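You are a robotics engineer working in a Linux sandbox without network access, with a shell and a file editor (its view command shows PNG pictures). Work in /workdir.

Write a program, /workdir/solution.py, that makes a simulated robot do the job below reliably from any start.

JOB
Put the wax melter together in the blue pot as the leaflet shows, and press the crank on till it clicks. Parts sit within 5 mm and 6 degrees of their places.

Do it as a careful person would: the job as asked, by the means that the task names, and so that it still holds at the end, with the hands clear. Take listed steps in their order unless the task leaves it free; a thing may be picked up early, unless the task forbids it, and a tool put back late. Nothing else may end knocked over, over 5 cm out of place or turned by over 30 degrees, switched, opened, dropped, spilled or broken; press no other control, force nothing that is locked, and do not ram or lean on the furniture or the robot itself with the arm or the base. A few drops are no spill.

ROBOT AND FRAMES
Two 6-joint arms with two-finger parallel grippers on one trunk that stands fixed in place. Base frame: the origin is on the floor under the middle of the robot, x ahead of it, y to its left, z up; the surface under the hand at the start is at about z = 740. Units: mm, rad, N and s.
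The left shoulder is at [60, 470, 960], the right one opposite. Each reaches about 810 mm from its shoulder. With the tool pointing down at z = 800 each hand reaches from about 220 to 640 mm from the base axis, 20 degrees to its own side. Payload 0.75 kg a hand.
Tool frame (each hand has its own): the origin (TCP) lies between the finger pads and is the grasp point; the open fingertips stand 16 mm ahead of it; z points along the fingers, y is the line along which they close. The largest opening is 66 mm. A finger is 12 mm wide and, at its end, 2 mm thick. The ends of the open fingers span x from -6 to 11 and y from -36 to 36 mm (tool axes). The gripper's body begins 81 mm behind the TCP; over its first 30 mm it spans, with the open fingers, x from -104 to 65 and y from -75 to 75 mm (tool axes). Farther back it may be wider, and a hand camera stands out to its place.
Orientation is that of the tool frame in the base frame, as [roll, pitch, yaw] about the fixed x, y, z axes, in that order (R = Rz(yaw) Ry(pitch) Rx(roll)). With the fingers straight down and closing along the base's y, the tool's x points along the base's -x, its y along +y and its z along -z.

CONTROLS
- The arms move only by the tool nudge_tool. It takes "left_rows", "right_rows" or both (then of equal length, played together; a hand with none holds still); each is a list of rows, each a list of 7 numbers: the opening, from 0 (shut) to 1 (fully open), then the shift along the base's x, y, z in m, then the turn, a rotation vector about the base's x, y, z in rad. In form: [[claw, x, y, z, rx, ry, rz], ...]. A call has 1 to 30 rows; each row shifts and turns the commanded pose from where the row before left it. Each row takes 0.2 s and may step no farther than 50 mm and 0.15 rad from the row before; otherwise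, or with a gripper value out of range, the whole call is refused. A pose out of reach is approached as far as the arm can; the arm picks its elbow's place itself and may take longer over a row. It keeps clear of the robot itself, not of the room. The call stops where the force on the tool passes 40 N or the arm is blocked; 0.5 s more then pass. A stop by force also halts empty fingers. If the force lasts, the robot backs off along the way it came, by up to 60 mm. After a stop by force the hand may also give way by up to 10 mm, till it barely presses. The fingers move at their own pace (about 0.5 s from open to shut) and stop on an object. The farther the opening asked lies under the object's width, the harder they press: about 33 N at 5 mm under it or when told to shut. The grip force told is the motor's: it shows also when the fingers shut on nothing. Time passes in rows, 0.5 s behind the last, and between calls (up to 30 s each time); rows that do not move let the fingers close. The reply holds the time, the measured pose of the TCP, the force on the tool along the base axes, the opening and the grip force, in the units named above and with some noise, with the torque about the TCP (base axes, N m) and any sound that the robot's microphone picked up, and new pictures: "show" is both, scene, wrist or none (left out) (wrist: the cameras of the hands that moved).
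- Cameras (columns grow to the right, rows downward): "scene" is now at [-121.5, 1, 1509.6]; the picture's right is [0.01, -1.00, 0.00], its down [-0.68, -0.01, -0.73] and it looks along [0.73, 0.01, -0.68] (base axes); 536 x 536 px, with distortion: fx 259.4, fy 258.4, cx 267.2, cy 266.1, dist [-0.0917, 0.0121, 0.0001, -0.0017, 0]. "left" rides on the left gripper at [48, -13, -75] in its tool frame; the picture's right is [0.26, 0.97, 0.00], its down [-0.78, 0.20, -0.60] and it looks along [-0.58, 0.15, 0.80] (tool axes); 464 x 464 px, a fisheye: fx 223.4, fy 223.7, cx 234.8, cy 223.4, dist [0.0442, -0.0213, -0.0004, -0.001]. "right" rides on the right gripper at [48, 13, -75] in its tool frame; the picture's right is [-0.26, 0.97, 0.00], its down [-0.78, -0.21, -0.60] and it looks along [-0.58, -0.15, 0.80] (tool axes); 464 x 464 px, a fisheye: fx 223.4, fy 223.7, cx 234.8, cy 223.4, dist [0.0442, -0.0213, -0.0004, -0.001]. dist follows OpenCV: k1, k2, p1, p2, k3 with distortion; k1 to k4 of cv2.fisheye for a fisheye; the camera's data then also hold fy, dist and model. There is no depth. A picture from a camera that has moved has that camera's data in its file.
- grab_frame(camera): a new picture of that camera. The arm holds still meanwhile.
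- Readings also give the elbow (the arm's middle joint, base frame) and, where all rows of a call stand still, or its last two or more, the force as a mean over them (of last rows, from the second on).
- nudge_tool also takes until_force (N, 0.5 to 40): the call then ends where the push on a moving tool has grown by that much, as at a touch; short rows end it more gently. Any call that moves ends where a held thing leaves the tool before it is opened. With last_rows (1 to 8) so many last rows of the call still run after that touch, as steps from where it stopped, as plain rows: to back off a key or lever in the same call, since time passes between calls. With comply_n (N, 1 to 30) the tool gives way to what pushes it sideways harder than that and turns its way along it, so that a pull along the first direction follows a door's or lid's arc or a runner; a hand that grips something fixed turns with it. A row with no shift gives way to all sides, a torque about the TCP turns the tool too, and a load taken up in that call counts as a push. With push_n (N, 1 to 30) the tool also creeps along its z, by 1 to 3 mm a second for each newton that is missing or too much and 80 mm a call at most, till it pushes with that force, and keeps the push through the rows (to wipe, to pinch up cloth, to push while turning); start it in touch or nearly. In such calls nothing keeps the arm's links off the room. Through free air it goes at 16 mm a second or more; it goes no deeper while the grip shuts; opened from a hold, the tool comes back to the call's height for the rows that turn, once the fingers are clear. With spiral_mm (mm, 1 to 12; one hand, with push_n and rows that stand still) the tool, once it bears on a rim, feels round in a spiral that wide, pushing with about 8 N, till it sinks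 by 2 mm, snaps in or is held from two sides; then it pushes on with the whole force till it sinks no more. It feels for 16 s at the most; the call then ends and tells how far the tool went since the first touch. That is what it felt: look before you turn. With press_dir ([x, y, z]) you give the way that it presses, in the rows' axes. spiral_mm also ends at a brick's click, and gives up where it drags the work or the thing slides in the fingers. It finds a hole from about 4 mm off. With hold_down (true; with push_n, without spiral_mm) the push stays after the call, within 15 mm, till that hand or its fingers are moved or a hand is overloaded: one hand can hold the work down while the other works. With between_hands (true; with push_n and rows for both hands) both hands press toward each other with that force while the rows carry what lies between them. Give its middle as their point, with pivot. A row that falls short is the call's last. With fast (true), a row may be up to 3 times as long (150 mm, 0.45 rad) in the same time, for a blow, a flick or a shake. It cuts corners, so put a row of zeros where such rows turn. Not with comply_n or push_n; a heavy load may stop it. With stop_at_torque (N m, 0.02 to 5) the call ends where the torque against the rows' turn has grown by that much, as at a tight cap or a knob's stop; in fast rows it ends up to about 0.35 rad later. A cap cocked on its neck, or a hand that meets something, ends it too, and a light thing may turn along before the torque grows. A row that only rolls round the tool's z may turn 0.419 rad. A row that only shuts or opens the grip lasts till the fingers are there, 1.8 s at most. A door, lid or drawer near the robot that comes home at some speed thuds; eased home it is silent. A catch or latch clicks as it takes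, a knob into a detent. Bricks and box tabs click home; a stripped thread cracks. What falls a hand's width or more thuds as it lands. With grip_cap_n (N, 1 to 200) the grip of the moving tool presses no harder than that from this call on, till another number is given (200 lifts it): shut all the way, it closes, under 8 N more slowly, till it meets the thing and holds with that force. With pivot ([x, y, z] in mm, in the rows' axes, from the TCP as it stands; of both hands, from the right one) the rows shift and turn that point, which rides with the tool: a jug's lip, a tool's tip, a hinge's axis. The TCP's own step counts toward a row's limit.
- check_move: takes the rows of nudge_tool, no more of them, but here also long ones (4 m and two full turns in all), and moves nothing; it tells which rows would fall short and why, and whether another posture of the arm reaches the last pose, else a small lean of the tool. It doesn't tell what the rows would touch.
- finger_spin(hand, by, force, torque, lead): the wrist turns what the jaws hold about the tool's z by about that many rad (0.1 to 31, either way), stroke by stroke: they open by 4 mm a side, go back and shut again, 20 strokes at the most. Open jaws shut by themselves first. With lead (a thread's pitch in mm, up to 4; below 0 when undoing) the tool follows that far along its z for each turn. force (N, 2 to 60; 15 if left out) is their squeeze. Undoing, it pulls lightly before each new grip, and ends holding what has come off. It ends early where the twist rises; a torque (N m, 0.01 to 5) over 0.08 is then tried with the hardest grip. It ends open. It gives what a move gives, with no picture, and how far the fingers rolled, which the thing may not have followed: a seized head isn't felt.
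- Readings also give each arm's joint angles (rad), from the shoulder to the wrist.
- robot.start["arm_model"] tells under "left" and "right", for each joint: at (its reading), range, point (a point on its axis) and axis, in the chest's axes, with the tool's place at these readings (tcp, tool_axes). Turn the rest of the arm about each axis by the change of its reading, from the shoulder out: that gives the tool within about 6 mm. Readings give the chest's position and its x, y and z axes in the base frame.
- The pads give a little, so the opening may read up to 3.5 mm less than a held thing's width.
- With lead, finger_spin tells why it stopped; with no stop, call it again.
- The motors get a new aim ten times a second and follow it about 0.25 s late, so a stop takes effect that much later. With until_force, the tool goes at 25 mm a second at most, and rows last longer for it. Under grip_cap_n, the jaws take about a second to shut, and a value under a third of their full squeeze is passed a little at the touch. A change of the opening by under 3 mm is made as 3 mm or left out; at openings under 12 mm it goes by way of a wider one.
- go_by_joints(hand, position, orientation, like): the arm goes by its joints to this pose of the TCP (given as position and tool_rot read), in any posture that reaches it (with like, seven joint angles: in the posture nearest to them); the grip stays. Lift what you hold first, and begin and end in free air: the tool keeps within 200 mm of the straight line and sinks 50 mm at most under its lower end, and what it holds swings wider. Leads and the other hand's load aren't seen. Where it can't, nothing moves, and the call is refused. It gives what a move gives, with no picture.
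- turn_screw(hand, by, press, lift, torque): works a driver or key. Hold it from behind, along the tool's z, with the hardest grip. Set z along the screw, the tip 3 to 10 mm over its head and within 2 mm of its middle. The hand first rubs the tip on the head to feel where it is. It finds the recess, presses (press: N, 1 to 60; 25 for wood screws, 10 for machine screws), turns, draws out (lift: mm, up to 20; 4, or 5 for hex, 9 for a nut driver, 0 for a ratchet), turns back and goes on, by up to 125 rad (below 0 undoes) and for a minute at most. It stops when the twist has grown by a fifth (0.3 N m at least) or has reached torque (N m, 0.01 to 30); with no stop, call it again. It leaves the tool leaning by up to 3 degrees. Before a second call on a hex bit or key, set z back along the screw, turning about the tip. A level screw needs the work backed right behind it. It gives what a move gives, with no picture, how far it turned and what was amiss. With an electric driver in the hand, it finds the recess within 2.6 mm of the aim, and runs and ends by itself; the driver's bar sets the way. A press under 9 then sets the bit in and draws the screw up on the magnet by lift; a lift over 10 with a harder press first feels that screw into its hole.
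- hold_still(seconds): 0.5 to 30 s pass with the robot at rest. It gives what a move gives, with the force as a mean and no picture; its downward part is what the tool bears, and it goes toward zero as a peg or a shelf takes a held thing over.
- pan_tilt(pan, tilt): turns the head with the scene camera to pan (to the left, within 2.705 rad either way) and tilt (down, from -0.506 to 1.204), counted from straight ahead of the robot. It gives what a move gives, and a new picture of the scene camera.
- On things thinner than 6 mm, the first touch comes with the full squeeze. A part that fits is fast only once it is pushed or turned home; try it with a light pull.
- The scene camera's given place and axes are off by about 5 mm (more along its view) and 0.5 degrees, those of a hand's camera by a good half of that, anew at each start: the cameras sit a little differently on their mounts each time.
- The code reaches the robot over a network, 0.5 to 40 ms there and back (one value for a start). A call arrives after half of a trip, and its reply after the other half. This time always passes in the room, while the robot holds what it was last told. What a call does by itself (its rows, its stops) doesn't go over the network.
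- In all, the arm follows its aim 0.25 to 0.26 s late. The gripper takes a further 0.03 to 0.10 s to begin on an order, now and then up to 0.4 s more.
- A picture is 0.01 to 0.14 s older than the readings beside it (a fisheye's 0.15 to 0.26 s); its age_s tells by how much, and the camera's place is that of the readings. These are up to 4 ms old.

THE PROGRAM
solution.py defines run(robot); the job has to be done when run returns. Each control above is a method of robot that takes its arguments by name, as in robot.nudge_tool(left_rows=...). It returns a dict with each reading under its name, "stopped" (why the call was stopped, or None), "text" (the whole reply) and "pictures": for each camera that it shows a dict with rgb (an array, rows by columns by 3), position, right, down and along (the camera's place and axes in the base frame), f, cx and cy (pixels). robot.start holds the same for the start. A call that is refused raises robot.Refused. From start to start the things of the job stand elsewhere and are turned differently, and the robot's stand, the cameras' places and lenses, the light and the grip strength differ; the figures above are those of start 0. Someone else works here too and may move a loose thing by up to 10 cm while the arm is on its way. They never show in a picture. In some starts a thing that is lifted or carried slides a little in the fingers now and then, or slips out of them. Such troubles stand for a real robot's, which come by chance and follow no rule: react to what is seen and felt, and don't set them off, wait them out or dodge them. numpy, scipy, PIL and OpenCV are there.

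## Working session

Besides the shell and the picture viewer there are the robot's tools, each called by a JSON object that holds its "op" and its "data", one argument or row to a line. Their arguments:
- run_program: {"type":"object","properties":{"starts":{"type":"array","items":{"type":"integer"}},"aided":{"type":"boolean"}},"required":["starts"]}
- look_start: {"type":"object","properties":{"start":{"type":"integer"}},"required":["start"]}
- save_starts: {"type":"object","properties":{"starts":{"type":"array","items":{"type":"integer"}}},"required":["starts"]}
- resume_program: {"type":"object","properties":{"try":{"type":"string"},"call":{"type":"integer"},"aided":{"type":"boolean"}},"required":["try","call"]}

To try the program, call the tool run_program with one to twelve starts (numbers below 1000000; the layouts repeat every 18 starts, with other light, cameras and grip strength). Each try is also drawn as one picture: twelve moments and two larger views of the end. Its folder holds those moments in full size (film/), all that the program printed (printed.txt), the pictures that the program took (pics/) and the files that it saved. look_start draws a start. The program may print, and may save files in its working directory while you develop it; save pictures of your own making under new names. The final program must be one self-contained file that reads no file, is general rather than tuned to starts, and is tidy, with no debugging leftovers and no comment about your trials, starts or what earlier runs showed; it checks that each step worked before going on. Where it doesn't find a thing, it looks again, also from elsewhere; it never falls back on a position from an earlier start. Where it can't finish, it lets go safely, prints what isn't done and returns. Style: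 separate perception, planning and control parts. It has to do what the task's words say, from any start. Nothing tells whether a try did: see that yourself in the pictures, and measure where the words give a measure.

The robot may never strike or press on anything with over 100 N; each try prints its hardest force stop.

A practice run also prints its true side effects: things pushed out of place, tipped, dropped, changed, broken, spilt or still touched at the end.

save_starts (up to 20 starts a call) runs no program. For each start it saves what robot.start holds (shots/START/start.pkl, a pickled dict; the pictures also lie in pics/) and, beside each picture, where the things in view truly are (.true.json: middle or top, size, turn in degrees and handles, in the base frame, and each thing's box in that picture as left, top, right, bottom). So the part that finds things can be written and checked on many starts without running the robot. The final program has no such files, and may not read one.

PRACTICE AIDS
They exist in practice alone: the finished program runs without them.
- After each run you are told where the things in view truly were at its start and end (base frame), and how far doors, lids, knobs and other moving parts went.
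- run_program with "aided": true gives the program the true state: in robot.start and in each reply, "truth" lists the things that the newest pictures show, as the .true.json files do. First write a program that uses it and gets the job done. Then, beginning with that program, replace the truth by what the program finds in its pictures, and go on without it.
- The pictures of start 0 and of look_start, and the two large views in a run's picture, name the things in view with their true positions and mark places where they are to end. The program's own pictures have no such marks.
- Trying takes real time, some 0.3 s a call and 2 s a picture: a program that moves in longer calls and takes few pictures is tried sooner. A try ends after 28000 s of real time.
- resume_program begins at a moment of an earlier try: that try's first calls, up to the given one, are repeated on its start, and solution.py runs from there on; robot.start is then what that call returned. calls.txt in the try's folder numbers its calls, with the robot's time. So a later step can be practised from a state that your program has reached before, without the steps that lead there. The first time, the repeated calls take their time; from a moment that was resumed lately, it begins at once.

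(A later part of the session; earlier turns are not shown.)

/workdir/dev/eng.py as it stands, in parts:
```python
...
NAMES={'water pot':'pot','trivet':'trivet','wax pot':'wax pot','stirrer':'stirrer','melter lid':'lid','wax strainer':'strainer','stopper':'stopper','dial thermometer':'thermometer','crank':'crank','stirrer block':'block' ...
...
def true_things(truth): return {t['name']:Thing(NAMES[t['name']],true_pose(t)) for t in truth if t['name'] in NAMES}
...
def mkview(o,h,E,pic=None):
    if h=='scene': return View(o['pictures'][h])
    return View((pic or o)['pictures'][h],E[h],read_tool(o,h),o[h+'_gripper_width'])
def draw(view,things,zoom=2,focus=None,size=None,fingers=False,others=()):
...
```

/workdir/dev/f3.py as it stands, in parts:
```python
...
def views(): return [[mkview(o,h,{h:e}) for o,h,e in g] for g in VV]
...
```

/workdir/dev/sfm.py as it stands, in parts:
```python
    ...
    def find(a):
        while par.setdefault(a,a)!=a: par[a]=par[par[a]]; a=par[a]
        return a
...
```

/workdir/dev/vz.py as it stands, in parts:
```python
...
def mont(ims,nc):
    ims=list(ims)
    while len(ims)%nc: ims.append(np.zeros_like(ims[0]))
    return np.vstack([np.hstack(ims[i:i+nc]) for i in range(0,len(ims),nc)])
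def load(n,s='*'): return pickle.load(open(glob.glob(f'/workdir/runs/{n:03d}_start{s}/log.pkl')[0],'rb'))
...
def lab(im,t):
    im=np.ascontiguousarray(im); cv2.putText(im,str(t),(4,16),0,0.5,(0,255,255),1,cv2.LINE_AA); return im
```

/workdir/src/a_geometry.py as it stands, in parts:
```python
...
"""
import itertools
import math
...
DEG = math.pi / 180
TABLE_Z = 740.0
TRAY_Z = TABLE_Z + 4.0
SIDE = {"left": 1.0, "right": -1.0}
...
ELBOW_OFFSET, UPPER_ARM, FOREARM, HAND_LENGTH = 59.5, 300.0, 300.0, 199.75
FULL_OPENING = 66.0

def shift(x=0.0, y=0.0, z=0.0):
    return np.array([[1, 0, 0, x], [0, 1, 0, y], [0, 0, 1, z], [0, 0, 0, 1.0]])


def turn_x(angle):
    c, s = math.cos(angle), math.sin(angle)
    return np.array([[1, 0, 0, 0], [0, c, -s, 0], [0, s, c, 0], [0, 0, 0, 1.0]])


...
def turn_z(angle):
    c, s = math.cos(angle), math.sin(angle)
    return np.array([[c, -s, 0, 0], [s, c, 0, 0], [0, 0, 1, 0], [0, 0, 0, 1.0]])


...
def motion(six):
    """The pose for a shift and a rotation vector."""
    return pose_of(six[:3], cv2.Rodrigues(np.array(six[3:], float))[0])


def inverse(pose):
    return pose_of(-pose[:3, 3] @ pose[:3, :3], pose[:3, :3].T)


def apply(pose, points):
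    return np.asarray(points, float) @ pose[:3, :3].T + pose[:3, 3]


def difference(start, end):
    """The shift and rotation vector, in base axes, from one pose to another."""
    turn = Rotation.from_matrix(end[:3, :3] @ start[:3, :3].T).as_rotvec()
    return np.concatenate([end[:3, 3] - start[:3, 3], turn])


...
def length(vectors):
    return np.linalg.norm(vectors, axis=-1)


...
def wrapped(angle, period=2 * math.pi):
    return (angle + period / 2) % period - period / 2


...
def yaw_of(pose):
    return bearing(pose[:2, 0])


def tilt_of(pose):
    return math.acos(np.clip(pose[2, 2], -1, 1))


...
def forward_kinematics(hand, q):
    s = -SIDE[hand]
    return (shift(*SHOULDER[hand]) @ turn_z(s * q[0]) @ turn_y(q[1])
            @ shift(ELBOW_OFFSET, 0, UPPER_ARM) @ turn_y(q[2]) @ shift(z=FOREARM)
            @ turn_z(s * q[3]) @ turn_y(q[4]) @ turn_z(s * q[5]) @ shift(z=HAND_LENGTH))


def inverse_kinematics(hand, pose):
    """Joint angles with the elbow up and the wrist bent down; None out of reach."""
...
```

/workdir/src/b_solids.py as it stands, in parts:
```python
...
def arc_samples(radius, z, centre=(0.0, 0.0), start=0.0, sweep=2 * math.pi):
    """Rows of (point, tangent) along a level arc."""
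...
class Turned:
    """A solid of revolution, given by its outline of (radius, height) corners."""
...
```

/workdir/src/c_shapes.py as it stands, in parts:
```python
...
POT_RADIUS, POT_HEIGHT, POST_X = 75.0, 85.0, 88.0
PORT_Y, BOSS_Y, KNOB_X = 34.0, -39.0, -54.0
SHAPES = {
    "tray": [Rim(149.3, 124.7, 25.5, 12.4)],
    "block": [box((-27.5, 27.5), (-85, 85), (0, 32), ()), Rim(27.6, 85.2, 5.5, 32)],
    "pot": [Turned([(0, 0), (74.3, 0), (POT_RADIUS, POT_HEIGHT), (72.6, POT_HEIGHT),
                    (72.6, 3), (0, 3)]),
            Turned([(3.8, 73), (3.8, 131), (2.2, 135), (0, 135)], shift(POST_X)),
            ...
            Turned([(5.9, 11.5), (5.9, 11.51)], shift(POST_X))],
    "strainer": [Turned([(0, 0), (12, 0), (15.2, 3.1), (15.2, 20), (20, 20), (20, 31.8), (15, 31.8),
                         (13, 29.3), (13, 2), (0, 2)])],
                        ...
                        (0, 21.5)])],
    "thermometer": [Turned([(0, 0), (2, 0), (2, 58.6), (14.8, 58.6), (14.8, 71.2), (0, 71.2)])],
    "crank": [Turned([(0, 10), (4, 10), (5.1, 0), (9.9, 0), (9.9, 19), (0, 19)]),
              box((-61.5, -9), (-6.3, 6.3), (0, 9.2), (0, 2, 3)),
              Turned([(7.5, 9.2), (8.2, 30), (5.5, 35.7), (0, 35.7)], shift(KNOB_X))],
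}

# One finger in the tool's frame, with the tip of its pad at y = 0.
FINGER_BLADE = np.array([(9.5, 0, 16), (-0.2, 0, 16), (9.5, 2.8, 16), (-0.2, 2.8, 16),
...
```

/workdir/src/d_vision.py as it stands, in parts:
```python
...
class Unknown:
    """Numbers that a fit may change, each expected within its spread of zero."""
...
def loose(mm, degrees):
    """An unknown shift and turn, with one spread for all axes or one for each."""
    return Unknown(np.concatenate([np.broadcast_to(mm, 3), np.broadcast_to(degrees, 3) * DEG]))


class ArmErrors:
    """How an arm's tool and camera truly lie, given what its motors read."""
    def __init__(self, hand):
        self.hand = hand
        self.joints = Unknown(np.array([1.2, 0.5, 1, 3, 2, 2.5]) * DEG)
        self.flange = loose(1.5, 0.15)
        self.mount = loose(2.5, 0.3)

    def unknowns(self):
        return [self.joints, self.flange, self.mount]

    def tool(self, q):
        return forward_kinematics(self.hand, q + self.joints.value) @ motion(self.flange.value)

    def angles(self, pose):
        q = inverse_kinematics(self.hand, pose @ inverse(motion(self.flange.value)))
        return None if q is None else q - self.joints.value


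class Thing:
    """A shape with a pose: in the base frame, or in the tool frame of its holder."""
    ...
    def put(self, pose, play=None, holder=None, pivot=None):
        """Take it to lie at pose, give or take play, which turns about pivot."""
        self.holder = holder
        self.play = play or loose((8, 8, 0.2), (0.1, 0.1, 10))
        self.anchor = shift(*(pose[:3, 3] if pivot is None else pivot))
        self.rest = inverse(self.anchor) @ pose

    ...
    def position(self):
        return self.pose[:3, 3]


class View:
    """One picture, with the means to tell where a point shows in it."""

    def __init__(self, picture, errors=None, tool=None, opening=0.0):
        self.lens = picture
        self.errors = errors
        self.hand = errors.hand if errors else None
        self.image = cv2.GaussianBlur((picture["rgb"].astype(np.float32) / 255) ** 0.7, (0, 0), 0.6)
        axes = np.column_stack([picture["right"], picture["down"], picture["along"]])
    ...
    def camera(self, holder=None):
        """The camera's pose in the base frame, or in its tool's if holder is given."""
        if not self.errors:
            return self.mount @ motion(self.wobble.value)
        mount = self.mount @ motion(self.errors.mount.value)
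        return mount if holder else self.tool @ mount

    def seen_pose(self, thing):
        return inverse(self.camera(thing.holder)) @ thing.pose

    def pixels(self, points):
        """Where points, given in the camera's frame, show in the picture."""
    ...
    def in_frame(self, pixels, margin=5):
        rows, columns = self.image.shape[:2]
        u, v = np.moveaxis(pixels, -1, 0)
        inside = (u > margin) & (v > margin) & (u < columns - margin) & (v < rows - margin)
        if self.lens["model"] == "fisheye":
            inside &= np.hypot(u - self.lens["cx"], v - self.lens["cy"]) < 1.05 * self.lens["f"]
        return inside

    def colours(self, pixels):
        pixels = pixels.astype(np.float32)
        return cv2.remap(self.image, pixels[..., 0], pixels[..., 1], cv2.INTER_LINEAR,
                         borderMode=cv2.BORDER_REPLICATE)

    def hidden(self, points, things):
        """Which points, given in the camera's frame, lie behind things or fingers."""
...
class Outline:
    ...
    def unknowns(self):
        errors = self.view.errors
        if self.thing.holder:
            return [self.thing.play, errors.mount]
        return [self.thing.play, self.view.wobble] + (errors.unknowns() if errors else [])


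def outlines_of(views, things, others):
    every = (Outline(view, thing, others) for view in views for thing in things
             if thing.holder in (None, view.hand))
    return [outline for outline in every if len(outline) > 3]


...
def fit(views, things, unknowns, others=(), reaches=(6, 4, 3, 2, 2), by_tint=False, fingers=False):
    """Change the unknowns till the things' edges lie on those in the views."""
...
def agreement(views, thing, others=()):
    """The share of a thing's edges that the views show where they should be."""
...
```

```bash
cd /workdir/dev && cat > k1.py <<'EOF'
from eng import *
def jac(h,q):
    T=forward_kinematics(h,q); return np.array([difference(T,forward_kinematics(h,q+1e-5*e))/1e-5 for e in np.eye(6)]).T
D=load(5,3)
np.set_printoptions(precision=1)
q0=D[0][0]
for i,(c,q,F,T,t,ja) in enumerate(D):
    J=jac('right',q); tau=-(J[:3].T@F/1000+J[3:].T@T)
    if i<30 or i>43: print(i,(c-q0)[0]*500,'q',(q-q0)*1000,'off',((c-q)*1000).round(0),'tau/kp',(tau/[43,265,227,10,37,10]*1000).round(0))
EOF
python3 k1.py | cut -c1-170 | sed 's/  */ /g; s/0000000[0-9]*//; s/9999999[0-9]*/9/'
```

```text
0 0.0 q [-2.1 1. 1.8 17.6 13.3 -4.6] off [ 2. -1. -2. -18. -13. 5.] tau/kp [ -2. -1. -7. -9. -35. -7.]
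1 -1. q [-4.1 1.8 -6.7 17.5 14.1 -9.6] off [ 2. -4. 4. -24. -20. 4.] tau/kp [ 5. -4. -12. 4. -54. -7.]
2 -2. q [ -4.7 0.1 -7.8 10.7 4.8 -14.9] off [ 1. -4. 2. -23. -17. 3.] tau/kp [ 3. -2. -7. 2. -33. -8.]
3 -3. q [ -6.4 0.8 -9.4 3.8 -2.3 -18.2] off [ 0. -7. 0. -22. -16. 0.] tau/kp [ -5. -4. -9. -15. -38. -7.]
4 -4. q [-10.7 -0.3 -13. -0.9 -9.7 -29.1] off [ 3. -8. 1. -23. -14. 5.] tau/kp [-1. -2. -1. -7. 0. -5.]
5 -5. q [-13.3 1. -14.1 -7.7 -13.1 -33.2] off [ 3. -11. -1. -22. -17. 3.] tau/kp [-12. -3. -5. -28. -21. -7.]
6 -6. q [-13. -0.1 -13.4 -16.2 -21.3 -42. ] off [ 1. -12. -5. -20. -15. 6.] tau/kp [-13. -6. -6. -28. -16. -5.]
7 -7. q [-15.6 0.2 -23.7 -22. -28.7 -49.8] off [ 2. -14. 3. -20. -13. 8.] tau/kp [ -8. 1. 6. -14. 26. -8.]
8 -8. q [-18.2 -1.5 -21.6 -21.4 -34.2 -55.4] off [ 2. -15. -2. -27. -14. 7.] tau/kp [ -2. -3. -2. -12. -2. -6.]
9 -9. q [-20. 0.1 -25.6 -29. -37.3 -58.2] off [ 2. -18. -1. -25. -17. 4.] tau/kp [ -1. -6. -6. -12. -13. -9.]
10 -10. q [-22.4 0.6 -36.7 -35.6 -35.7 -70. ] off [ 2. -21. 7. -24. -24. 10.] tau/kp [-14. -4. -6. -32. -18. -8.]
11 -10. q [-22.4 0.6 -37. -35.6 -35.4 -70. ] off [ 2. -21. 7. -24. -25. 10.] tau/kp [ -9. -7. -8. -25. -22. -6.]
12 -10. q [-22.4 0.6 -37. -35.6 -35.4 -70. ] off [ 2. -21. 7. -24. -25. 10.] tau/kp [ -1. -6. -8. -15. -24. -9.]
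13 -9. q [-22.5 -0.7 -34.3 -33.2 -41.7 -70.1] off [ 4. -17. 7. -21. -12. 16.] tau/kp [-6. 2. 11. 7. 52. 9.]
14 -8. q [-22.8 1.2 -30.3 -27. -38.9 -68.2] off [ 7. -17. 6. -21. -9. 20.] tau/kp [ 2. 3. 12. 11. 58. 8.]
15 -7. q [-22.4 0.1 -27. -25.6 -26.7 -57.3] off [ 8. -14. 6. -16. -15. 15.] tau/kp [10. -1. 2. 27. 14. 10.]
16 -6. q [-23.3 0.3 -24. -16.1 -24.2 -53.2] off [ 11. -12. 6. -20. -12. 17.] tau/kp [-1. 3. 9. 10. 42. 9.]
17 -5. q [-23.2 1.5 -23.5 -10.2 -11.4 -42.9] off [ 13. -11. 9. -20. -19. 13.] tau/kp [ 1. 3. 5. 9. 18. 9.]
18 -4. q [-21.4 -1.6 -9.1 -9.6 -14.8 -38. ] off [ 13. -6. -3. -14. -9. 14.] tau/kp [13. -1. -0. 26. 1. 6.]
19 -3. q [-21.2 1.3 -13.2 1. -0. -34.8] off [ 15. -7. 4. -19. -18. 17.] tau/kp [ 4. -2. -6. 15. -26. 8.]
20 -2. q [-16.4 1.7 -9.3 1.9 -4.4 -28.1] off [ 12. -6. 3. -14. -8. 16.] tau/kp [ 5. 3. 6. 20. 24. 7.]
21 -1. q [-16. 2.5 -8.9 14.7 3.7 -18.5] off [ 14. -4. 6. -21. -10. 13.] tau/kp [ 0. 2. 4. -1. 14. 7.]
22 0.0 q [-14.6 0.3 -2.1 15.6 5. -15.2] off [ 15. -0. 2. -16. -5. 15.] tau/kp [10. 3. 4. 25. 16. 6.]
23 1. q [-12.4 0.2 4.4 24.4 14.7 -11.3] off [ 14. 2. -1. -18. -9. 17.] tau/kp [ 9. 2. 1. 25. -2. 11.]
24 2. q [-9.1 0.8 7.2 25.7 20. 2.1] off [ 13. 3. -1. -14. -8. 10.] tau/kp [ 4. 3. 0. 15. -9. 7.]
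25 3. q [-9.1 3.6 7.1 36.8 26.2 3.7] off [ 15. 2. 2. -19. -8. 14.] tau/kp [ 5. 5. 4. 14. 4. 10.]
26 4. q [-5.4 4.1 15.9 39.2 28.6 9.4] off [ 13. 4. -4. -15. -5. 15.] tau/kp [ 9. 4. 1. 17. -6. 7.]
27 5. q [-3.1 4.2 20.5 42.4 31.8 12.7] off [ 13. 6. -6. -12. -2. 17.] tau/kp [ 7. 5. 6. 12. 14. 4.]
28 6. q [-3.4 4.6 25.9 54.4 38.1 23.2] off [ 15. 7. -8. -18. -2. 13.] tau/kp [-0. 6. 5. 2. 4. 7.]
29 7. q [ 0.3 3.1 33. 56.1 37.2 30.7] off [ 14. 11. -12. -14. 5. 11.] tau/kp [ -4. 2. -1. 2. -11. 4.]
44 0.0 q [-2.2 17.2 8.1 20.4 9.9 -8. ] off [ 2. -17. -8. -20. -10. 8.] tau/kp [ 5. -3. 2. 0. 23. -9.]
45 -10. q [-25. 4.3 -21.6 -32.6 -44.1 -65.6] off [ 5. -24. -8. -27. -16. 6.] tau/kp [-11. -6. -3. -27. 7. -11.]
46 0.0 q [-13. 5.8 -8.3 15.5 9.8 -15.5] off [ 13. -6. 8. -16. -10. 16.] tau/kp [ 4. 3. 6. 19. 21. 9.]
47 10. q [ 7. 13.8 31.9 76.5 64.1 43.6] off [ 13. 6. -2. -17. -4. 16.] tau/kp [10. 3. 4. 21. 12. 3.]
48 0.0 q [-2.3 13.2 12.4 22.5 14.4 -4.2] off [ 2. -13. -12. -23. -14. 4.] tau/kp [-14. -5. -6. -30. -16. -8.]
49 -10. q [-22.2 9.7 -26.6 -35.6 -42.7 -68.5] off [ 2. -30. -3. -24. -17. 9.] tau/kp [ -2. -8. -2. -11. 13. -11.]
50 0.0 q [-13.6 5.6 -1.7 15.5 3.3 -14.2] off [ 14. -6. 2. -16. -3. 14.] tau/kp [-1. 3. 7. 8. 29. 9.]
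51 -10. q [-22.1 3.6 -22.4 -39.6 -45. -63.9] off [ 2. -24. -8. -20. -15. 4.] tau/kp [-14. -6. -2. -28. 9. -4.]
52 0.0 q [-15. 4.2 -2.4 15.5 7.5 -13.6] off [ 15. -4. 2. -16. -7. 14.] tau/kp [ 8. 5. 8. 19. 27. 9.]
53 10. q [ 7.4 13.9 27.4 74.6 65.5 45.2] off [ 13. 6. 3. -15. -6. 15.] tau/kp [ 5. 5. 3. 14. -3. 7.]
54 0.0 q [-3. 17.2 9.3 22.5 8.5 -4. ] off [ 3. -17. -9. -23. -9. 4.] tau/kp [-11. -3. 2. -25. 23. -10.]
55 -10. q [-21. 4.2 -23.2 -39.5 -42.8 -66.9] off [ 1. -24. -7. -20. -17. 7.] tau/kp [ -4. -6. -2. -16. 11. -4.]
56 0.0 q [-14.9 1. -10. 19.6 11.2 -12.6] off [ 15. -1. 10. -20. -11. 13.] tau/kp [-4. 5. 5. 10. 13. 12.]
```

```bash
cd /workdir/dev && cat > s2.py <<'EOF'
from eng import *
ims=[]
for st in (0,1,2,3,5,8,9,10,11,12,15,16):
    L=load(6,st); v=View(L[0]['pictures']['scene']); T=true_things(L[0]['truth'])
    ys,xs=np.meshgrid(np.arange(600,-700,-3.),np.arange(850,150,-3.))
    P=np.stack([xs,ys,np.full_like(xs,750)],-1); c=v.colours(v.pixels(apply(inverse(v.camera()),P)))
    ims.append(lab((c[...,::-1]*255).astype(np.uint8),st))
    hsv=lambda p:cv2.cvtColor(v.colours(v.pixels(apply(inverse(v.camera()),np.array(p)[None]))),cv2.COLOR_RGB2HSV)[0]
    tr=np.vstack([hsv(apply(T[n].pose,[(a,b,4) for a in(-135,135) for b in range(-100,100,10)])) for n in('pot tray','lid tray')])
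    print(st,'tray',np.median(tr,0),'pot',np.median(hsv(apply(T['water pot'].pose,[(a,b,60) for a in range(-40,41,20) for b in range(-40,41,20)])),0),'all',np.median(cv2.cvtColor(c,cv2.COLOR_RGB2HSV).reshape(-1,3),0))
cv2.imwrite('../m1.png',mont(ims,3))
EOF
python3 s2.py
```

```text
0 tray [181.49   0.35   0.39] pot [217.59   0.56   0.33] all [29.29  0.31  0.51]
1 tray [195.65   0.48   0.51] pot [219.49   0.64   0.52] all [27.73  0.19  0.55]
2 tray [191.38   0.41   0.55] pot [218.67   0.6    0.57] all [30.03  0.21  0.61]
3 tray [191.77   0.14   0.43] pot [218.9    0.65   0.44] all [31.87  0.19  0.45]
5 tray [185.17   0.19   0.46] pot [217.49   0.64   0.39] all [32.03  0.21  0.49]Traceback (most recent call last):
  File "/workdir/dev/s2.py", line 9, in <module>
    tr=np.vstack([hsv(apply(T[n].pose,[(a,b,4) for a in(-135,135) for b in range(-100,100,10)])) for n in('pot tray','lid tray')])
                            ~^^^
KeyError: 'pot tray'
```

View /workdir/m1.png

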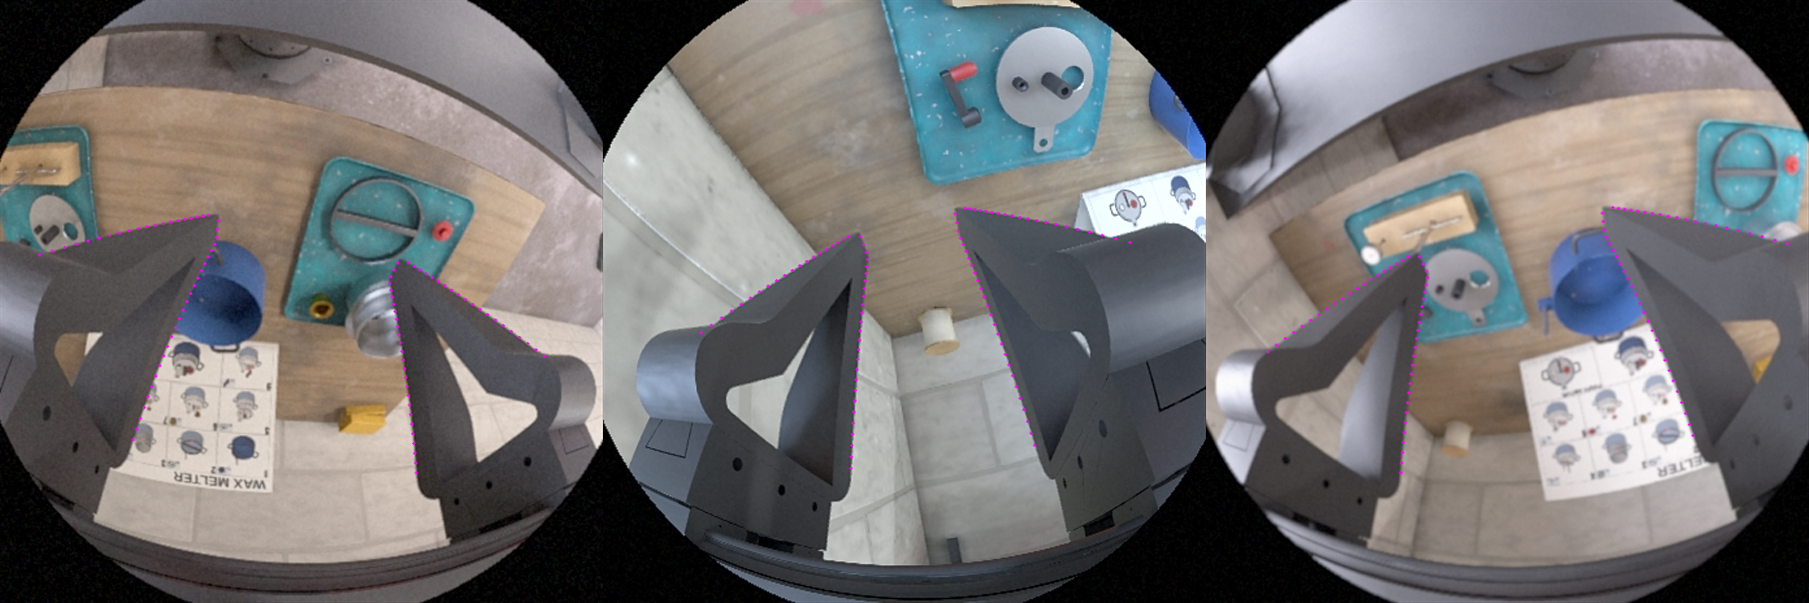

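```bash
cd /workdir/dev && cat >> eng.py <<'EOF'
def all_truth(L): return list({t['name']:t for o in L[::-1] for t in o.get('truth',[])}.values())
EOF
sed -i "s/true_things(L\[0\]\['truth'\])/true_things(all_truth(L))/" s2.py && python3 s2.py | tail -7
```

```text
8 tray [194.55   0.52   0.54] pot [218.24   0.65   0.51] all [34.12  0.17  0.53]
9 tray [182.92   0.41   0.35] pot [217.13   0.61   0.31] all [31.18  0.27  0.43]
10 tray [187.84   0.43   0.47] pot [218.72   0.57   0.48] all [28.18  0.28  0.55]
11 tray [191.74   0.45   0.43] pot [217.4    0.64   0.48] all [34.73  0.18  0.5 ]
12 tray [184.72   0.43   0.49] pot [217.7    0.56   0.35] all [31.29  0.26  0.57]
15 tray [189.63   0.51   0.48] pot [217.91   0.66   0.34] all [32.81  0.23  0.52]
16 tray [189.77   0.5    0.44] pot [218.94   0.62   0.35] all [30.74  0.23  0.49]
```

View /workdir/m1.png

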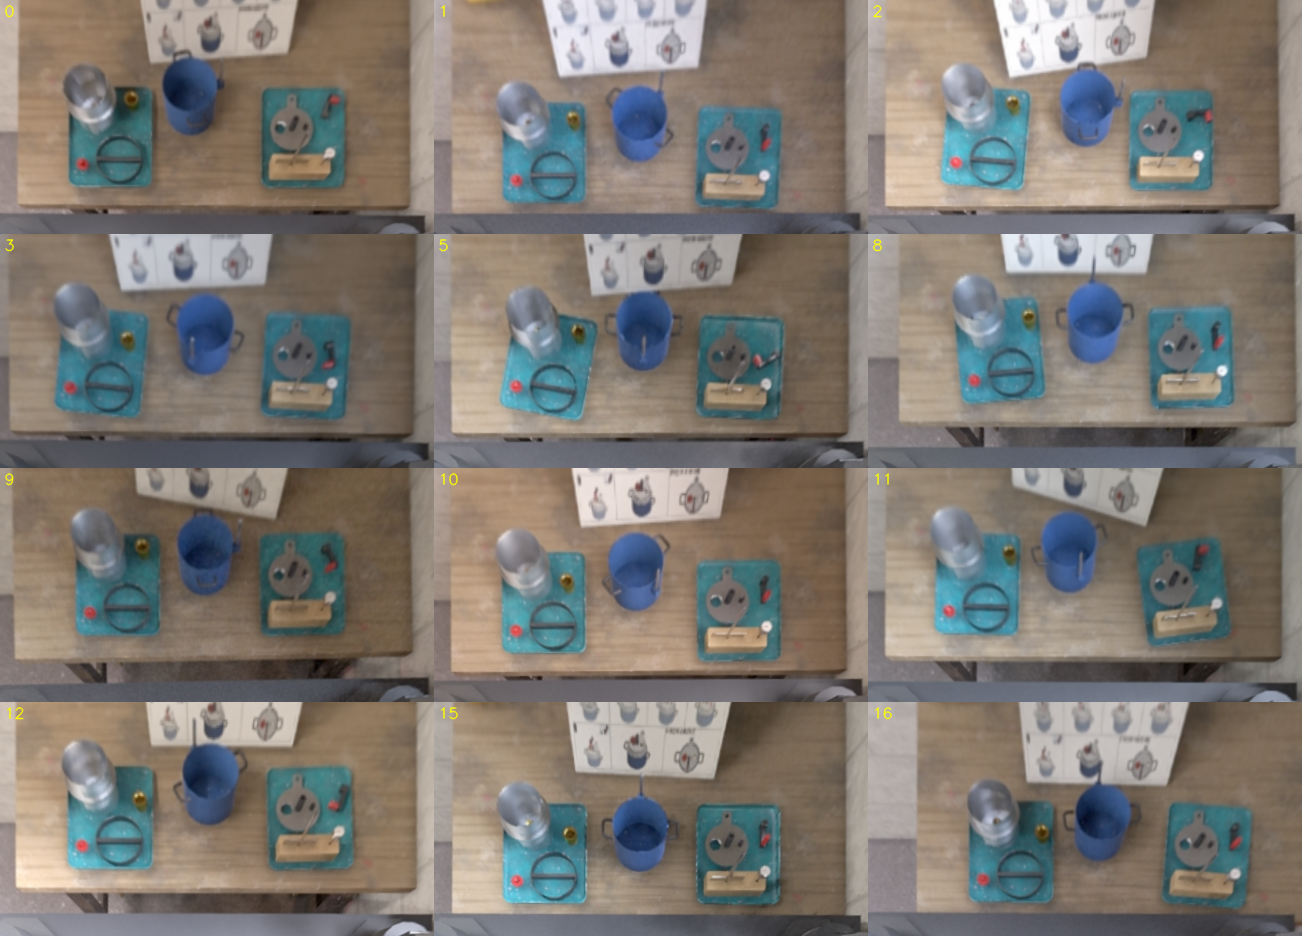

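```bash
cd /workdir && python3 - <<'EOF'
s=open('src/d_vision.py').read()
s=s.replace('''        self.flange = loose(1.5, 0.15)
''','''        self.gains = Unknown(np.full(6, 0.35 * DEG))
        self.flange = loose(1.5, 0.15)
''')
s=s.replace("return [self.joints, self.flange, self.mount]","return [self.joints, self.gains, self.flange, self.mount]")
s=s.replace('''    def tool(self, q):
        return forward_kinematics(self.hand, q + self.joints.value) @ motion(self.flange.value)

    def angles(self, pose):
        q = inverse_kinematics(self.hand, pose @ inverse(motion(self.flange.value)))
        return None if q is None else q - self.joints.value
''','''    def offsets(self, q):
        return self.joints.value + self.gains.value * (q - MIDDLE_POSTURE)

    def tool(self, q):
        """The tool's true pose at these readings."""
        return forward_kinematics(self.hand, q + self.offsets(q)) @ motion(self.flange.value)

    def angles(self, pose):
        """The readings at which the tool truly has this pose; None out of reach."""
        q = inverse_kinematics(self.hand, pose @ inverse(motion(self.flange.value)))
        return None if q is None else q - self.offsets(q)
''')
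s=s.replace('''    def colours(self, pixels):
        pixels = pixels.astype(np.float32)
        return cv2.remap(self.image, pixels[..., 0], pixels[..., 1], cv2.INTER_LINEAR,
                         borderMode=cv2.BORDER_REPLICATE)
''','''    def project(self, points, holder=None):
        return self.pixels(apply(inverse(self.camera(holder)), points))

    def colours(self, pixels):
        return sample(self.image, pixels)

    @functools.cached_property
    def grain(self):
        """The doubled direction of each edge as a vector, short where the edge is faint."""
        smooth = cv2.GaussianBlur(self.image, (0, 0), 0.9)
        dx, dy = (cv2.Sobel(smooth, -1, *order) / 8 for order in ((1, 0), (0, 1)))
        xx, yy, xy = ((a * b).sum(axis=2) for a, b in ((dx, dx), (dy, dy), (dx, dy)))
        return np.dstack([xx - yy, 2 * xy]) / (xx + yy + 0.02 ** 2)[..., None]
''')
s=s.replace('''class View:''','''def sample(image, pixels):
    pixels = pixels.astype(np.float32)
    return cv2.remap(image, pixels[..., 0], pixels[..., 1], cv2.INTER_LINEAR,
                     borderMode=cv2.BORDER_REPLICATE)


class View:''')
open('src/d_vision.py','w').write(s)
s=open('src/a_geometry.py').read()
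s=s.replace("import itertools","import functools\nimport itertools").replace("FULL_OPENING = 66.0","MIDDLE_POSTURE = np.array([0.5, 0.3, 1.4, 0.0, 1.4, 0.0])\nFULL_OPENING = 66.0")
open('src/a_geometry.py','w').write(s)
s=open('src/c_shapes.py').read()
s=s.replace("# One finger",'''
def ring(radius, z):
    return arc_samples(1.0, z)[::2, :3] * (radius, radius, 1)


# Points that show a known colour from any side.  The first set of each shape
# and its first solid are round about the place where it is sought.
PAINT = {
    "pot": [("blue", ring(66, 75))],
    "trivet": [("grey", ring(67.3, 14))],
    "wax pot": [("grey", ring(50, 94))],
    "lid": [("grey", ring(56, 11.5)), ("grey", ring(9, 11.5) + (POST_X, 0, 0))],
    "strainer": [("brass", ring(17, 31))],
    "stopper": [("red", ring(12, 11))],
    "thermometer": [("white", ring(9, 71))],
    "crank": [("red", ring(4, 23) + (KNOB_X, 0, 0)), ("grey", ring(5, 12))],
}

# One finger''')
s=s.replace('''    "crank": [Turned([(0, 10), (4, 10), (5.1, 0), (9.9, 0), (9.9, 19), (0, 19)]),
              box((-61.5, -9), (-6.3, 6.3), (0, 9.2), (0, 2, 3)),
              Turned([(7.5, 9.2), (8.2, 30), (5.5, 35.7), (0, 35.7)], shift(KNOB_X))],''','''    "crank": [Turned([(7.5, 9.2), (8.2, 30), (5.5, 35.7), (0, 35.7)], shift(KNOB_X)),
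              box((-61.5, -9), (-6.3, 6.3), (0, 9.2), (0, 2, 3)),
              Turned([(0, 10), (4, 10), (5.1, 0), (9.9, 0), (9.9, 19), (0, 19)])],''')
open('src/c_shapes.py','w').write(s)
EOF
cat > src/e_search.py <<'EOF'
def has_colour(colours, name):
    hue, saturation, value = np.moveaxis(cv2.cvtColor(colours, cv2.COLOR_RGB2HSV), -1, 0)
    if name in ("grey", "white"):
        return (saturation < 0.25) & (value > (0.6 if name == "white" else 0))
    middle, width, least = {"teal": (185, 21, 0.2), "blue": (222, 14, 0.35),
                            "red": (355, 18, 0.25), "brass": (60, 25, 0.3)}[name]
    return (abs(wrapped(hue - middle, 360)) < width) & (saturation > least)


def grid(*spans):
    """All combinations of steps, for each axis given as (half width, step)."""
    axes = [np.arange(-int(half / step), int(half / step) + 1) * step for half, step in spans]
    points = np.array(list(itertools.product(*axes)), float)
    return np.pad(points, ((0, 0), (0, 3 - len(spans))))


def edge_scores(outline, shifts):
    """How well the picture's edges run along an outline, for each shift of its thing."""
    view, thing = outline.view, outline.thing
    some = np.unique(np.linspace(0, len(outline) - 1, 90).astype(int))
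    pixels = view.project(apply(thing.pose, outline.points[some]) + shifts[:, None], thing.holder)
    x, y = outline.across[some].T
    along = (sample(view.grain, pixels) * np.column_stack([x * x - y * y, 2 * x * y])).sum(axis=2)
    return along @ outline.weight[some] / outline.weight[some].sum()


def paint_scores(views, thing, others, shifts):
    """The share of a thing's painted points that show their colour, for each shift."""
    shares = []
    for colour, points in PAINT.get(thing.name, [])[:len(thing.solids)]:
        good, total = np.full(len(shifts), 0.5), 1
        for view in views:
            seen = apply(view.seen_pose(thing), points)
            clear = view.in_frame(view.pixels(seen)) & ~view.hidden(seen, set(others) - {thing})
            if clear.any():
                spots = apply(thing.pose, points[clear]) + shifts[:, None]
                good += has_colour(view.colours(view.project(spots, thing.holder)), colour).sum(axis=1)
                total += clear.sum()
        shares.append(good / total)
    return np.mean(shares, axis=0) if shares else np.ones(len(shifts))


def best_shift(views, thing, pose, shifts, others=()):
    """The score and the pose of the best fitting of the shifts from a pose."""
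    thing.put(pose, holder=thing.holder)
    good, total = np.zeros(len(shifts)), 10.0
    for outline in outlines_of(views, [thing], others):
        good += edge_scores(outline, shifts) * outline.weight.sum()
        total += outline.weight.sum()
    scores = (good / total + 0.3) * (paint_scores(views, thing, others, shifts) + 0.3)
    return scores.max(), shift(*shifts[scores.argmax()]) @ pose


def strongest(finds, count, apart):
    """The poses of the best of the (score, pose) pairs that lie apart from each other."""
    chosen = []
    for _, pose in sorted(finds, key=lambda find: -find[0]):
        gaps = (length(difference(pose, other) * (1, 1, 1, 50, 50, 50)) for other in chosen)
        if len(chosen) < count and all(gap > apart for gap in gaps):
            chosen.append(pose)
    return chosen


def likeness(views, thing, others=()):
    """How well a thing's edges and colours show where it is taken to be, 0 to 1."""
    paint = paint_scores(views, thing, others, np.zeros((1, 3)))[0]
    return agreement(views, thing, others) * min(1.0, 0.3 + paint)


def seek(views, name, postures, centre, radius, others=()):
    """Search a square of the table for a thing; returns its likeness and the thing.

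    Its round part is sought first, tile by tile, and then its turn.
    """
    tile, finds = 50.0, []
    for posture in postures:
        key = Thing(name, posture, SHAPES[name][:1])
        spots = [best_shift(views, key, shift(*centre[:2]) @ shift(*corner) @ posture,
                            grid((tile / 2, 2.5), (tile / 2, 2.5)), others)
                 for corner in grid((radius + tile / 2, tile), (radius + tile / 2, tile))]
        top = max(score for score, _ in spots)
        for spot in strongest([s for s in spots if s[0] > 0.8 * top], 2, 20):
            finds += [best_shift(views, Thing(name, spot), spot @ inverse(posture) @ turn_z(yaw) @ posture,
                                 grid((6, 2), (6, 2)), others)
                      for yaw in np.arange(0, SYMMETRY[name] or DEG, 8 * DEG)]
    results = []
    for pose in strongest(finds, 3, 12):
        thing = Thing(name, pose)
        lying = tilt_of(pose) > 0.3
        thing.put(pose, loose(4, 8) if lying else None, pivot=apply(pose, thing.middle))
        fit(views, [thing], [thing.play], others, (5, 3, 2, 2))
        results.append((likeness(views, thing, others), thing))
    return max(results, key=lambda result: result[0])


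def patches(view, colour, z, least_area):
    """The outlines, on the level z, of the large patches of a colour."""
    step = 3.0
    x, y = np.meshgrid(np.arange(120, 950, step), np.arange(-800, 800, step))
    pixels = view.project(np.dstack([x, y, np.full_like(x, z)]))
    mask = (has_colour(view.colours(pixels), colour) & view.in_frame(pixels)).astype(np.uint8)
    mask = cv2.morphologyEx(mask, cv2.MORPH_OPEN, np.ones((3, 3), np.uint8))
    mask = cv2.morphologyEx(mask, cv2.MORPH_CLOSE, np.ones((7, 7), np.uint8))
    contours = cv2.findContours(mask, cv2.RETR_EXTERNAL, cv2.CHAIN_APPROX_NONE)[0]
    hulls = [(cv2.convexHull(c)[:, 0] * step + (120, -800)).astype(np.float32) for c in contours]
    return sorted((h for h in hulls if cv2.contourArea(h) > least_area), key=cv2.contourArea)[::-1]


def find_trays(view):
    """The teal trays that the head's camera sees, from left to right."""
    trays = []
    for patch in patches(view, "teal", TABLE_Z + 12, 45000)[:2]:
        centre, (width, depth), angle = cv2.minAreaRect(patch)
        tray = Thing("tray", shift(*centre, TABLE_Z) @ turn_z((angle + 90 * (depth > width)) * DEG))
        fit([view], [tray], [tray.play], reaches=(4, 3, 2), by_tint=True)
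        trays.append(tray)
    return sorted(trays, key=lambda tray: -tray.position[1])


def find_pot(view):
    """The blue pot as the head's camera sees it, or None."""
    for patch in patches(view, "blue", TABLE_Z + POT_HEIGHT / 2, 9000)[:1]:
        return seek([view], "pot", [shift(z=TABLE_Z)], cv2.minAreaRect(patch)[0], 20)[1]
    return None


def calibrate_mount(views):
    """Find how a hand's camera sits from where the fingers show in its pictures."""
    shifts = grid((8, 1), (8, 1), (8, 2))
    scores = sum(edge_scores(outline, shifts) for view in views
                 for outline in outlines_of([view], view.fingers, []))
    mount = views[0].errors.mount
    mount.value[:3] -= shifts[scores.argmax()] @ views[0].mount[:3, :3]
    fit(views, [], [mount], reaches=(4, 3, 2), fingers=True)


def needle_turn(views, thermometer):
    """How far the red needle is turned from the y axis of the thermometer's pose."""
    angles = np.arange(0, 360, 1.5) * DEG
    radii = np.arange(3.0, 9.6, 0.5)
    spokes = np.dstack([-np.outer(np.sin(angles), radii), np.outer(np.cos(angles), radii),
                        np.full((len(angles), len(radii)), 71.2)])
    redness = np.zeros(len(angles))
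    for view in views:
        seen = apply(view.seen_pose(thermometer), spokes)
        red, green, blue = np.moveaxis(view.colours(view.pixels(seen)), -1, 0)
        clear = ~view.hidden(seen.reshape(-1, 3), []).reshape(red.shape) & (red > 0.6 * red.max())
        tint = red - 0.6 * (green + blue)
        if clear.any():
            redness += ((tint - np.median(tint[clear])) * clear).sum(axis=1) / length(seen[0, 0]) ** 2
    around = wrapped(angles - angles[redness.argmax()])
    weight = np.maximum(redness - 0.5 * redness.max(), 0) * (abs(around) < 0.5)
    return wrapped(angles[redness.argmax()] + around @ weight / (weight.sum() + 1e-12))


EOF
python3 - <<'EOF'
s=open('/workdir/src/c_shapes.py').read()
s=s.replace("# One finger",'''# The turn after which a shape's edges look the same again; 0 for round ones.
SYMMETRY = {"pot": 2 * math.pi, "trivet": math.pi, "wax pot": 0, "stirrer": math.pi, "lid": 2 * math.pi,
            "strainer": 0, "stopper": 0, "thermometer": 0, "crank": 2 * math.pi}

# How each part may rest on a tray or in the wooden block.
POSTURES = {
    "trivet": [shift()], "wax pot": [shift()], "lid": [shift()], "strainer": [shift()],
    "stopper": [shift()], "stirrer": [shift(z=5)], "thermometer": [shift(z=4.5)],
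    "crank": [shift(-KNOB_X)] + [shift(z=9) @ turn_x(s * 88 * DEG) @ shift(-KNOB_X, 0, -23) for s in (-1, 1)],
}

# One finger''')
open('/workdir/src/c_shapes.py','w').write(s)
EOF
cd dev && cat > p1.py <<'EOF'
from eng import *
INV={v:k for k,v in NAMES.items()}
for st in map(int,sys.argv[1:]):
    L=load(6,st); TR=true_things(all_truth(L)); E={h:ArmErrors(h) for h in SIDE}; t0=time.time()
    sv=View(L[0]['pictures']['scene']); trays=find_trays(sv); pot=find_pot(sv)
    def err(t,n): d=difference(TR[n].pose,t.pose); return f'{d[0]:.1f},{d[1]:.1f},{wrapped(yaw_of(t.pose)-yaw_of(TR[n].pose),SYMMETRY.get(t.name,np.pi) or (2*np.pi if t.name=="thermometer" else 1e-9))/DEG:.0f}'
    print(st,'scene',err(trays[0],'pot tray'),err(trays[1],'lid tray'),err(pot,'water pot'),f'{time.time()-t0:.1f}s')
    for h,tray,names in (('left',trays[0],['wax pot','trivet','strainer','stopper']),('right',trays[1],['lid','stirrer','thermometer','crank'])):
        V=[mkview(o,h,E) for o in L if o['tag']=='cal']; e=E[h]; t0=time.time()
        calibrate_mount(V); tray.put(tray.pose,loose((10,10,.2),(.1,.1,2)))
        fit(V,[tray],[e.joints,tray.play],(),(30,20,10,6,4),by_tint=True)
        fit(V,[tray],e.unknowns()+[tray.play],(),(4,3),fingers=True)
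        th=[]; sc=[]
        for n in names:
            s,t=seek(V[:8:2],n,[shift(z=TRAY_Z)@p for p in POSTURES[n]],tray.position,140,th); th.append(t); sc.append(s)
        for t in th: t.put(t.pose,t.play.__class__(t.play.spread),pivot=apply(t.pose,t.middle))
        fit(V,th+[tray],e.unknowns()+[t.play for t in th+[tray]]+[v.wobble for v in V],(),(4,3,2),fingers=True)
        if h=='right': t=th[2]; t.put(t.pose@turn_z(needle_turn(V,t)))
        print('  ',' | '.join(f'{t.name[:5]} {s:.2f} {likeness(V,t,th):.2f} {err(t,INV[t.name])}' for s,t in zip(sc,th)),f'{time.time()-t0:.0f}s')
        if h=='right': cv2.imwrite(f'/tmp/cr{st}.png',lab(draw(V[4],th,size=300,focus=th[3]),f'{st} {tilt_of(th[3].pose)/DEG:.0f}'))
EOF
export OMP_NUM_THREADS=1; (python3 p1.py 0 1 2 3 5 8 > o3.txt 2>&1 &  python3 p1.py 9 10 11 12 15 16 > o10.txt 2>&1; wait); cat o3.txt o10.txt; python3 -c "
from vz import *
cv2.imwrite('../m1.png',mont([cv2.imread(f) for f in sorted(glob.glob('/tmp/cr*.png'))],6))"
```

```text
0 scene -7.7,-0.4,-0 -10.1,1.4,-0 -6.6,1.3,-2 0.3s
   wax p 0.74 0.75 0.1,4.6,0 | trive 0.73 0.76 0.1,3.4,0 | strai 0.70 0.73 1.5,4.9,0 | stopp 0.76 0.81 -1.0,4.0,0 6s
   lid 0.82 0.84 -1.4,-1.4,-0 | stirr 0.60 0.64 -1.9,-1.5,0 | therm 0.62 0.63 -0.7,-2.3,-4 | crank 0.81 0.83 5.5,4.7,52 10s
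1 scene -7.7,-0.1,0 -5.1,2.2,-0 -2.9,1.0,0 0.3s
   wax p 0.72 0.75 -0.3,4.7,0 | trive 0.74 0.76 -0.9,4.7,-0 | strai 0.69 0.74 0.0,4.2,0 | stopp 0.79 0.82 -1.1,5.4,0 6s
   lid 0.81 0.85 6.1,-2.6,-0 | stirr 0.63 0.66 5.6,-1.9,-0 | therm 0.62 0.67 6.5,-3.3,-4 | crank 0.80 0.80 6.5,-2.5,-0 10s
2 scene -12.1,2.1,-0 -9.6,3.9,0 -9.0,3.5,4 0.3s
   wax p 0.71 0.74 1.5,-12.4,0 | trive 0.73 0.74 -0.1,-9.2,-1 | strai 0.67 0.73 -0.4,-13.3,-0 | stopp 0.82 0.82 2.1,-8.7,0 6s
   lid 0.83 0.84 -6.5,1.3,-0 | stirr 0.62 0.65 -6.4,0.9,-0 | therm 0.59 0.63 -5.9,-0.2,-6 | crank 0.82 0.81 2.3,-0.0,53 10s
3 scene 14.4,10.7,0 9.9,3.4,0 23.0,6.2,-0 0.3s
   wax p 0.75 0.77 9.6,0.4,0 | trive 0.76 0.76 8.3,0.3,0 | strai 0.74 0.75 9.7,0.1,-0 | stopp 0.83 0.83 8.3,0.7,-0 6s
   lid 0.86 0.89 -5.0,2.7,0 | stirr 0.64 0.67 -5.6,3.2,0 | therm 0.59 0.65 -5.5,2.5,-3 | crank 0.85 0.86 -7.3,-6.2,52 10s
5 scene 8.6,-2.0,0 11.2,-4.4,0 15.1,-3.7,-0 0.3s
   wax p 0.69 0.75 7.9,6.4,-0 | trive 0.41 0.37 188.8,60.8,36 | strai 0.73 0.75 9.2,6.0,-0 | stopp 0.79 0.80 7.5,6.6,0 6s
   lid 0.77 0.82 10.4,-4.5,0 | stirr 0.62 0.65 10.2,-3.4,0 | therm 0.58 0.63 10.3,-3.7,-1 | crank 0.75 0.79 0.5,-4.0,53 10s
8 scene -9.3,3.2,-0 -7.1,2.6,-1 -1.6,2.7,0 0.3s
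   wax p 0.73 0.76 1.1,-4.3,0 | trive 0.75 0.75 -1.0,-2.2,-0 | strai 0.70 0.73 0.0,-4.2,-0 | stopp 0.81 0.83 0.3,-2.3,-0 6s
   lid 0.87 0.88 -4.3,5.5,0 | stirr 0.62 0.68 -4.7,4.0,-0 | therm 0.67 0.69 -3.8,3.1,-2 | crank 0.80 0.82 -3.2,5.0,-0 10s
9 scene -11.3,10.0,1 2.5,5.5,1 -0.3,8.4,1 0.3s
   wax p 0.72 0.74 -4.3,2.9,0 | trive 0.73 0.75 -3.1,2.0,0 | strai 0.66 0.71 -2.6,2.4,0 | stopp 0.81 0.81 -4.0,1.4,0 6s
   lid 0.85 0.89 1.7,4.1,1 | stirr 0.62 0.66 1.1,3.2,1 | therm 0.60 0.63 1.8,2.4,-2 | crank 0.85 0.84 2.9,-5.0,53 10s
10 scene -3.5,1.6,0 0.8,0.6,1 1.0,2.5,1 0.3s
   wax p 0.74 0.77 0.5,-5.6,0 | trive 0.76 0.77 -0.6,-4.7,-0 | strai 0.76 0.78 -0.3,-5.7,0 | stopp 0.83 0.85 0.3,-4.2,0 6s
   lid 0.86 0.87 -2.1,4.0,0 | stirr 0.64 0.68 -2.3,3.7,1 | therm 0.60 0.66 -2.0,2.9,-3 | crank 0.82 0.83 -1.3,4.4,0 10s
11 scene -9.0,-1.1,-1 -9.4,-2.6,0 -3.6,-3.2,77 0.3s
   wax p 0.70 0.74 1.1,-2.6,-0 | trive 0.74 0.75 -0.1,-1.5,-1 | strai 0.70 0.75 0.7,-3.1,-0 | stopp 0.81 0.81 1.3,-0.6,-0 6s
   lid 0.86 0.89 2.9,2.7,1 | stirr 0.60 0.65 2.3,1.8,1 | therm 0.56 0.59 3.5,1.2,-4 | crank 0.85 0.85 8.1,10.4,53 10s
12 scene -0.9,-1.3,-0 2.5,-9.3,-0 6.3,-5.0,0 0.3s
   wax p 0.72 0.73 -0.8,-2.0,0 | trive 0.72 0.76 -1.2,-2.2,-0 | strai 0.74 0.77 -0.6,-2.5,0 | stopp 0.79 0.81 -0.9,-1.8,0 6s
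   lid 0.86 0.89 4.8,-0.3,-1 | stirr 0.65 0.68 4.0,-0.6,-1 | therm 0.59 0.63 3.8,-1.0,-4 | crank 0.82 0.84 -2.5,-7.6,52 10s
15 scene -3.9,-1.8,-0 -5.3,-0.4,-0 -1.8,-1.2,0 0.3s
   wax p 0.74 0.77 3.8,-5.8,-0 | trive 0.74 0.77 2.5,-4.3,-1 | strai 0.73 0.78 2.5,-6.0,-0 | stopp 0.83 0.85 3.7,-3.7,-0 6s
   lid 0.75 0.80 4.6,1.8,0 | stirr 0.62 0.64 4.7,2.1,-0 | therm 0.62 0.63 5.5,1.2,-5 | crank 0.74 0.74 5.2,1.6,-0 10s
16 scene -0.6,1.1,-1 -2.1,0.5,-1 3.7,-0.5,1 0.3s
   wax p 0.68 0.71 5.3,-2.0,0 | trive 0.72 0.74 5.0,-2.1,-0 | strai 0.69 0.74 5.6,-2.5,-0 | stopp 0.76 0.79 4.8,-1.8,-0 6s
   lid 0.86 0.88 -3.9,2.7,0 | stirr 0.61 0.67 -4.5,2.8,-0 | therm 0.62 0.63 -4.0,2.1,-1 | crank 0.80 0.80 -3.3,2.4,0 10s
```

```bash
cd /workdir && df -h . | tail -1; ls runs/006_start3/pics | head -8; head -c 600 runs/006_start3/calls.txt; cd dev; python3 - <<'EOF'
from eng import *
o=load(6,3)[3]; print(o['text']); print(list(o)); print({k:v for k,v in o['pictures']['left'].items() if k!='rgb'})
for st in range(6):
    o=pickle.load(open(f'../shots/{st}/start.pkl','rb')); print(o['left_position'],o['left_tool_rot'],o['right_position'],o['right_tool_rot'])
EOF
```

```text
/dev/vda        252G  2.0G   80G   3% /
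000_left.json
000_left.png
000_right.json
000_right.png
000_scene.json
000_scene.png
002_scene.json
002_scene.png
1 3.1 s nudge_tool
2 4.2 s pan_tilt
3 6.2 s nudge_tool
4 7.5 s nudge_tool
5 10.2 s nudge_tool
6 13.0 s nudge_tool
7 15.7 s nudge_tool
8 18.9 s nudge_tool
9 21.8 s nudge_tool
10 24.6 s nudge_tool
11 27.3 s nudge_tool
12 29.5 s nudge_tool
13 32.0 s nudge_tool
14 34.5 s nudge_tool
15 38.5 s nudge_tool
16 40.8 s nudge_tool
17 43.4 s nudge_tool
18 45.9 s nudge_tool
19 49.6 s nudge_tool
20 51.0 s nudge_tool
21 52.5 s nudge_tool
22 54.0 s nudge_tool
23 55.6 s nudge_tool
24 57.1 s nudge_tool
clock: 10.2
left_position: [413.1, 317.5, 959.4]
left_tool_rot: [-3.096, -0.43, 1.457]
left_ft_force: [7.1, -3.7, 0.6]
left_mean force: [6.55, -4.08, -0.02]
left_torque: [0.01, 0.03, 0.13]
left_gripper_width: 65.9
left_gripper_force: 0.0
left_joint angles: [0.59, 0.274, 0.0, 1.607, -0.358, 1.513, -1.019]
left_elbow: [174.8, 393.1, 1233.0]
right_position: [403.7, -351.5, 958.8]
right_tool_rot: [3.095, -0.438, -1.532]
right_ft_force: [6.7, 4.0, 0.0]
right_mean force: [6.65, 3.31, -0.33]
right_torque: [0.02, 0.05, -0.14]
right_gripper_width: 65.9
right_gripper_force: 0.1
right_joint angles: [0.527, 0.215, 0.0, 1.7, -0.361, 1.492, -0.997]
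right_elbow: [165.0, -409.0, 1239.9]
left joints allow a turn about the tool's z of: [1.92, -4.014]
right joints allow a turn about the tool's z of: [4.014, -1.92]
chest position: [-0.1, 0.0, 959.9]
chest axes: [[1.0, 0.0, 0.0], [0.0, 1.0, 0.0], [0.0, 0.0, 1.0]]
head pan, tilt: [-0.002, 0.918]
['stopped', 'text', 'clock', 'left_position', 'left_tool_rot', 'left_ft_force', 'left_mean force', 'left_torque', 'left_gripper_width', 'left_gripper_force', 'left_joint angles', 'left_elbow', 'right_position', 'right_tool_rot', 'right_ft_force', 'right_mean force', 'right_torque', 'right_gripper_width', 'right_gripper_force', 'right_joint angles', 'right_elbow', "left joints allow a turn about the tool's z of", "right joints allow a turn about the tool's z of", 'chest position', 'chest axes', 'head pan, tilt', 'truth', 'pictures', 'tag']
{'position': array([ 404.9,  331.1, 1048.6]), 'right': array([0.99, 0.14, 0.07]), 'down': array([ 0.12, -0.97,  0.21]), 'along': array([ 0.1 , -0.2 , -0.97]), 'f': 223.4, 'cx': 234.8, 'cy': 223.4, 'fy': 223.7, 'dist': array([ 0.04, -0.02, -0.  , -0.  ]), 'model': 'fisheye', 'age_s': 0.217}
[273.3, 94.3, 1052.3] [3.123, -0.012, 3.138] [323.4, -142.6, 1054.1] [-3.126, -0.014, -3.136]
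[316.8, 158.2, 1073.6] [3.124, -0.016, 3.138] [320.3, -150.0, 1065.7] [-3.127, -0.014, -3.136]
[270.9, 102.0, 1074.8] [3.122, -0.01, 3.14] [267.8, -108.0, 1073.6] [-3.122, -0.012, -3.136]
[331.8, 124.4, 1045.3] [3.123, -0.014, 3.138] [271.9, -98.7, 1070.9] [-3.122, -0.01, -3.138]
[384.5, 161.2, 971.4] [3.128, -0.018, 3.135] [311.2, -167.3, 1042.6] [-3.128, -0.012, -3.135]
[325.1, 140.7, 1022.1] [3.124, -0.014, 3.138] [368.5, -195.2, 1005.0] [-3.126, -0.018, -3.138]
```

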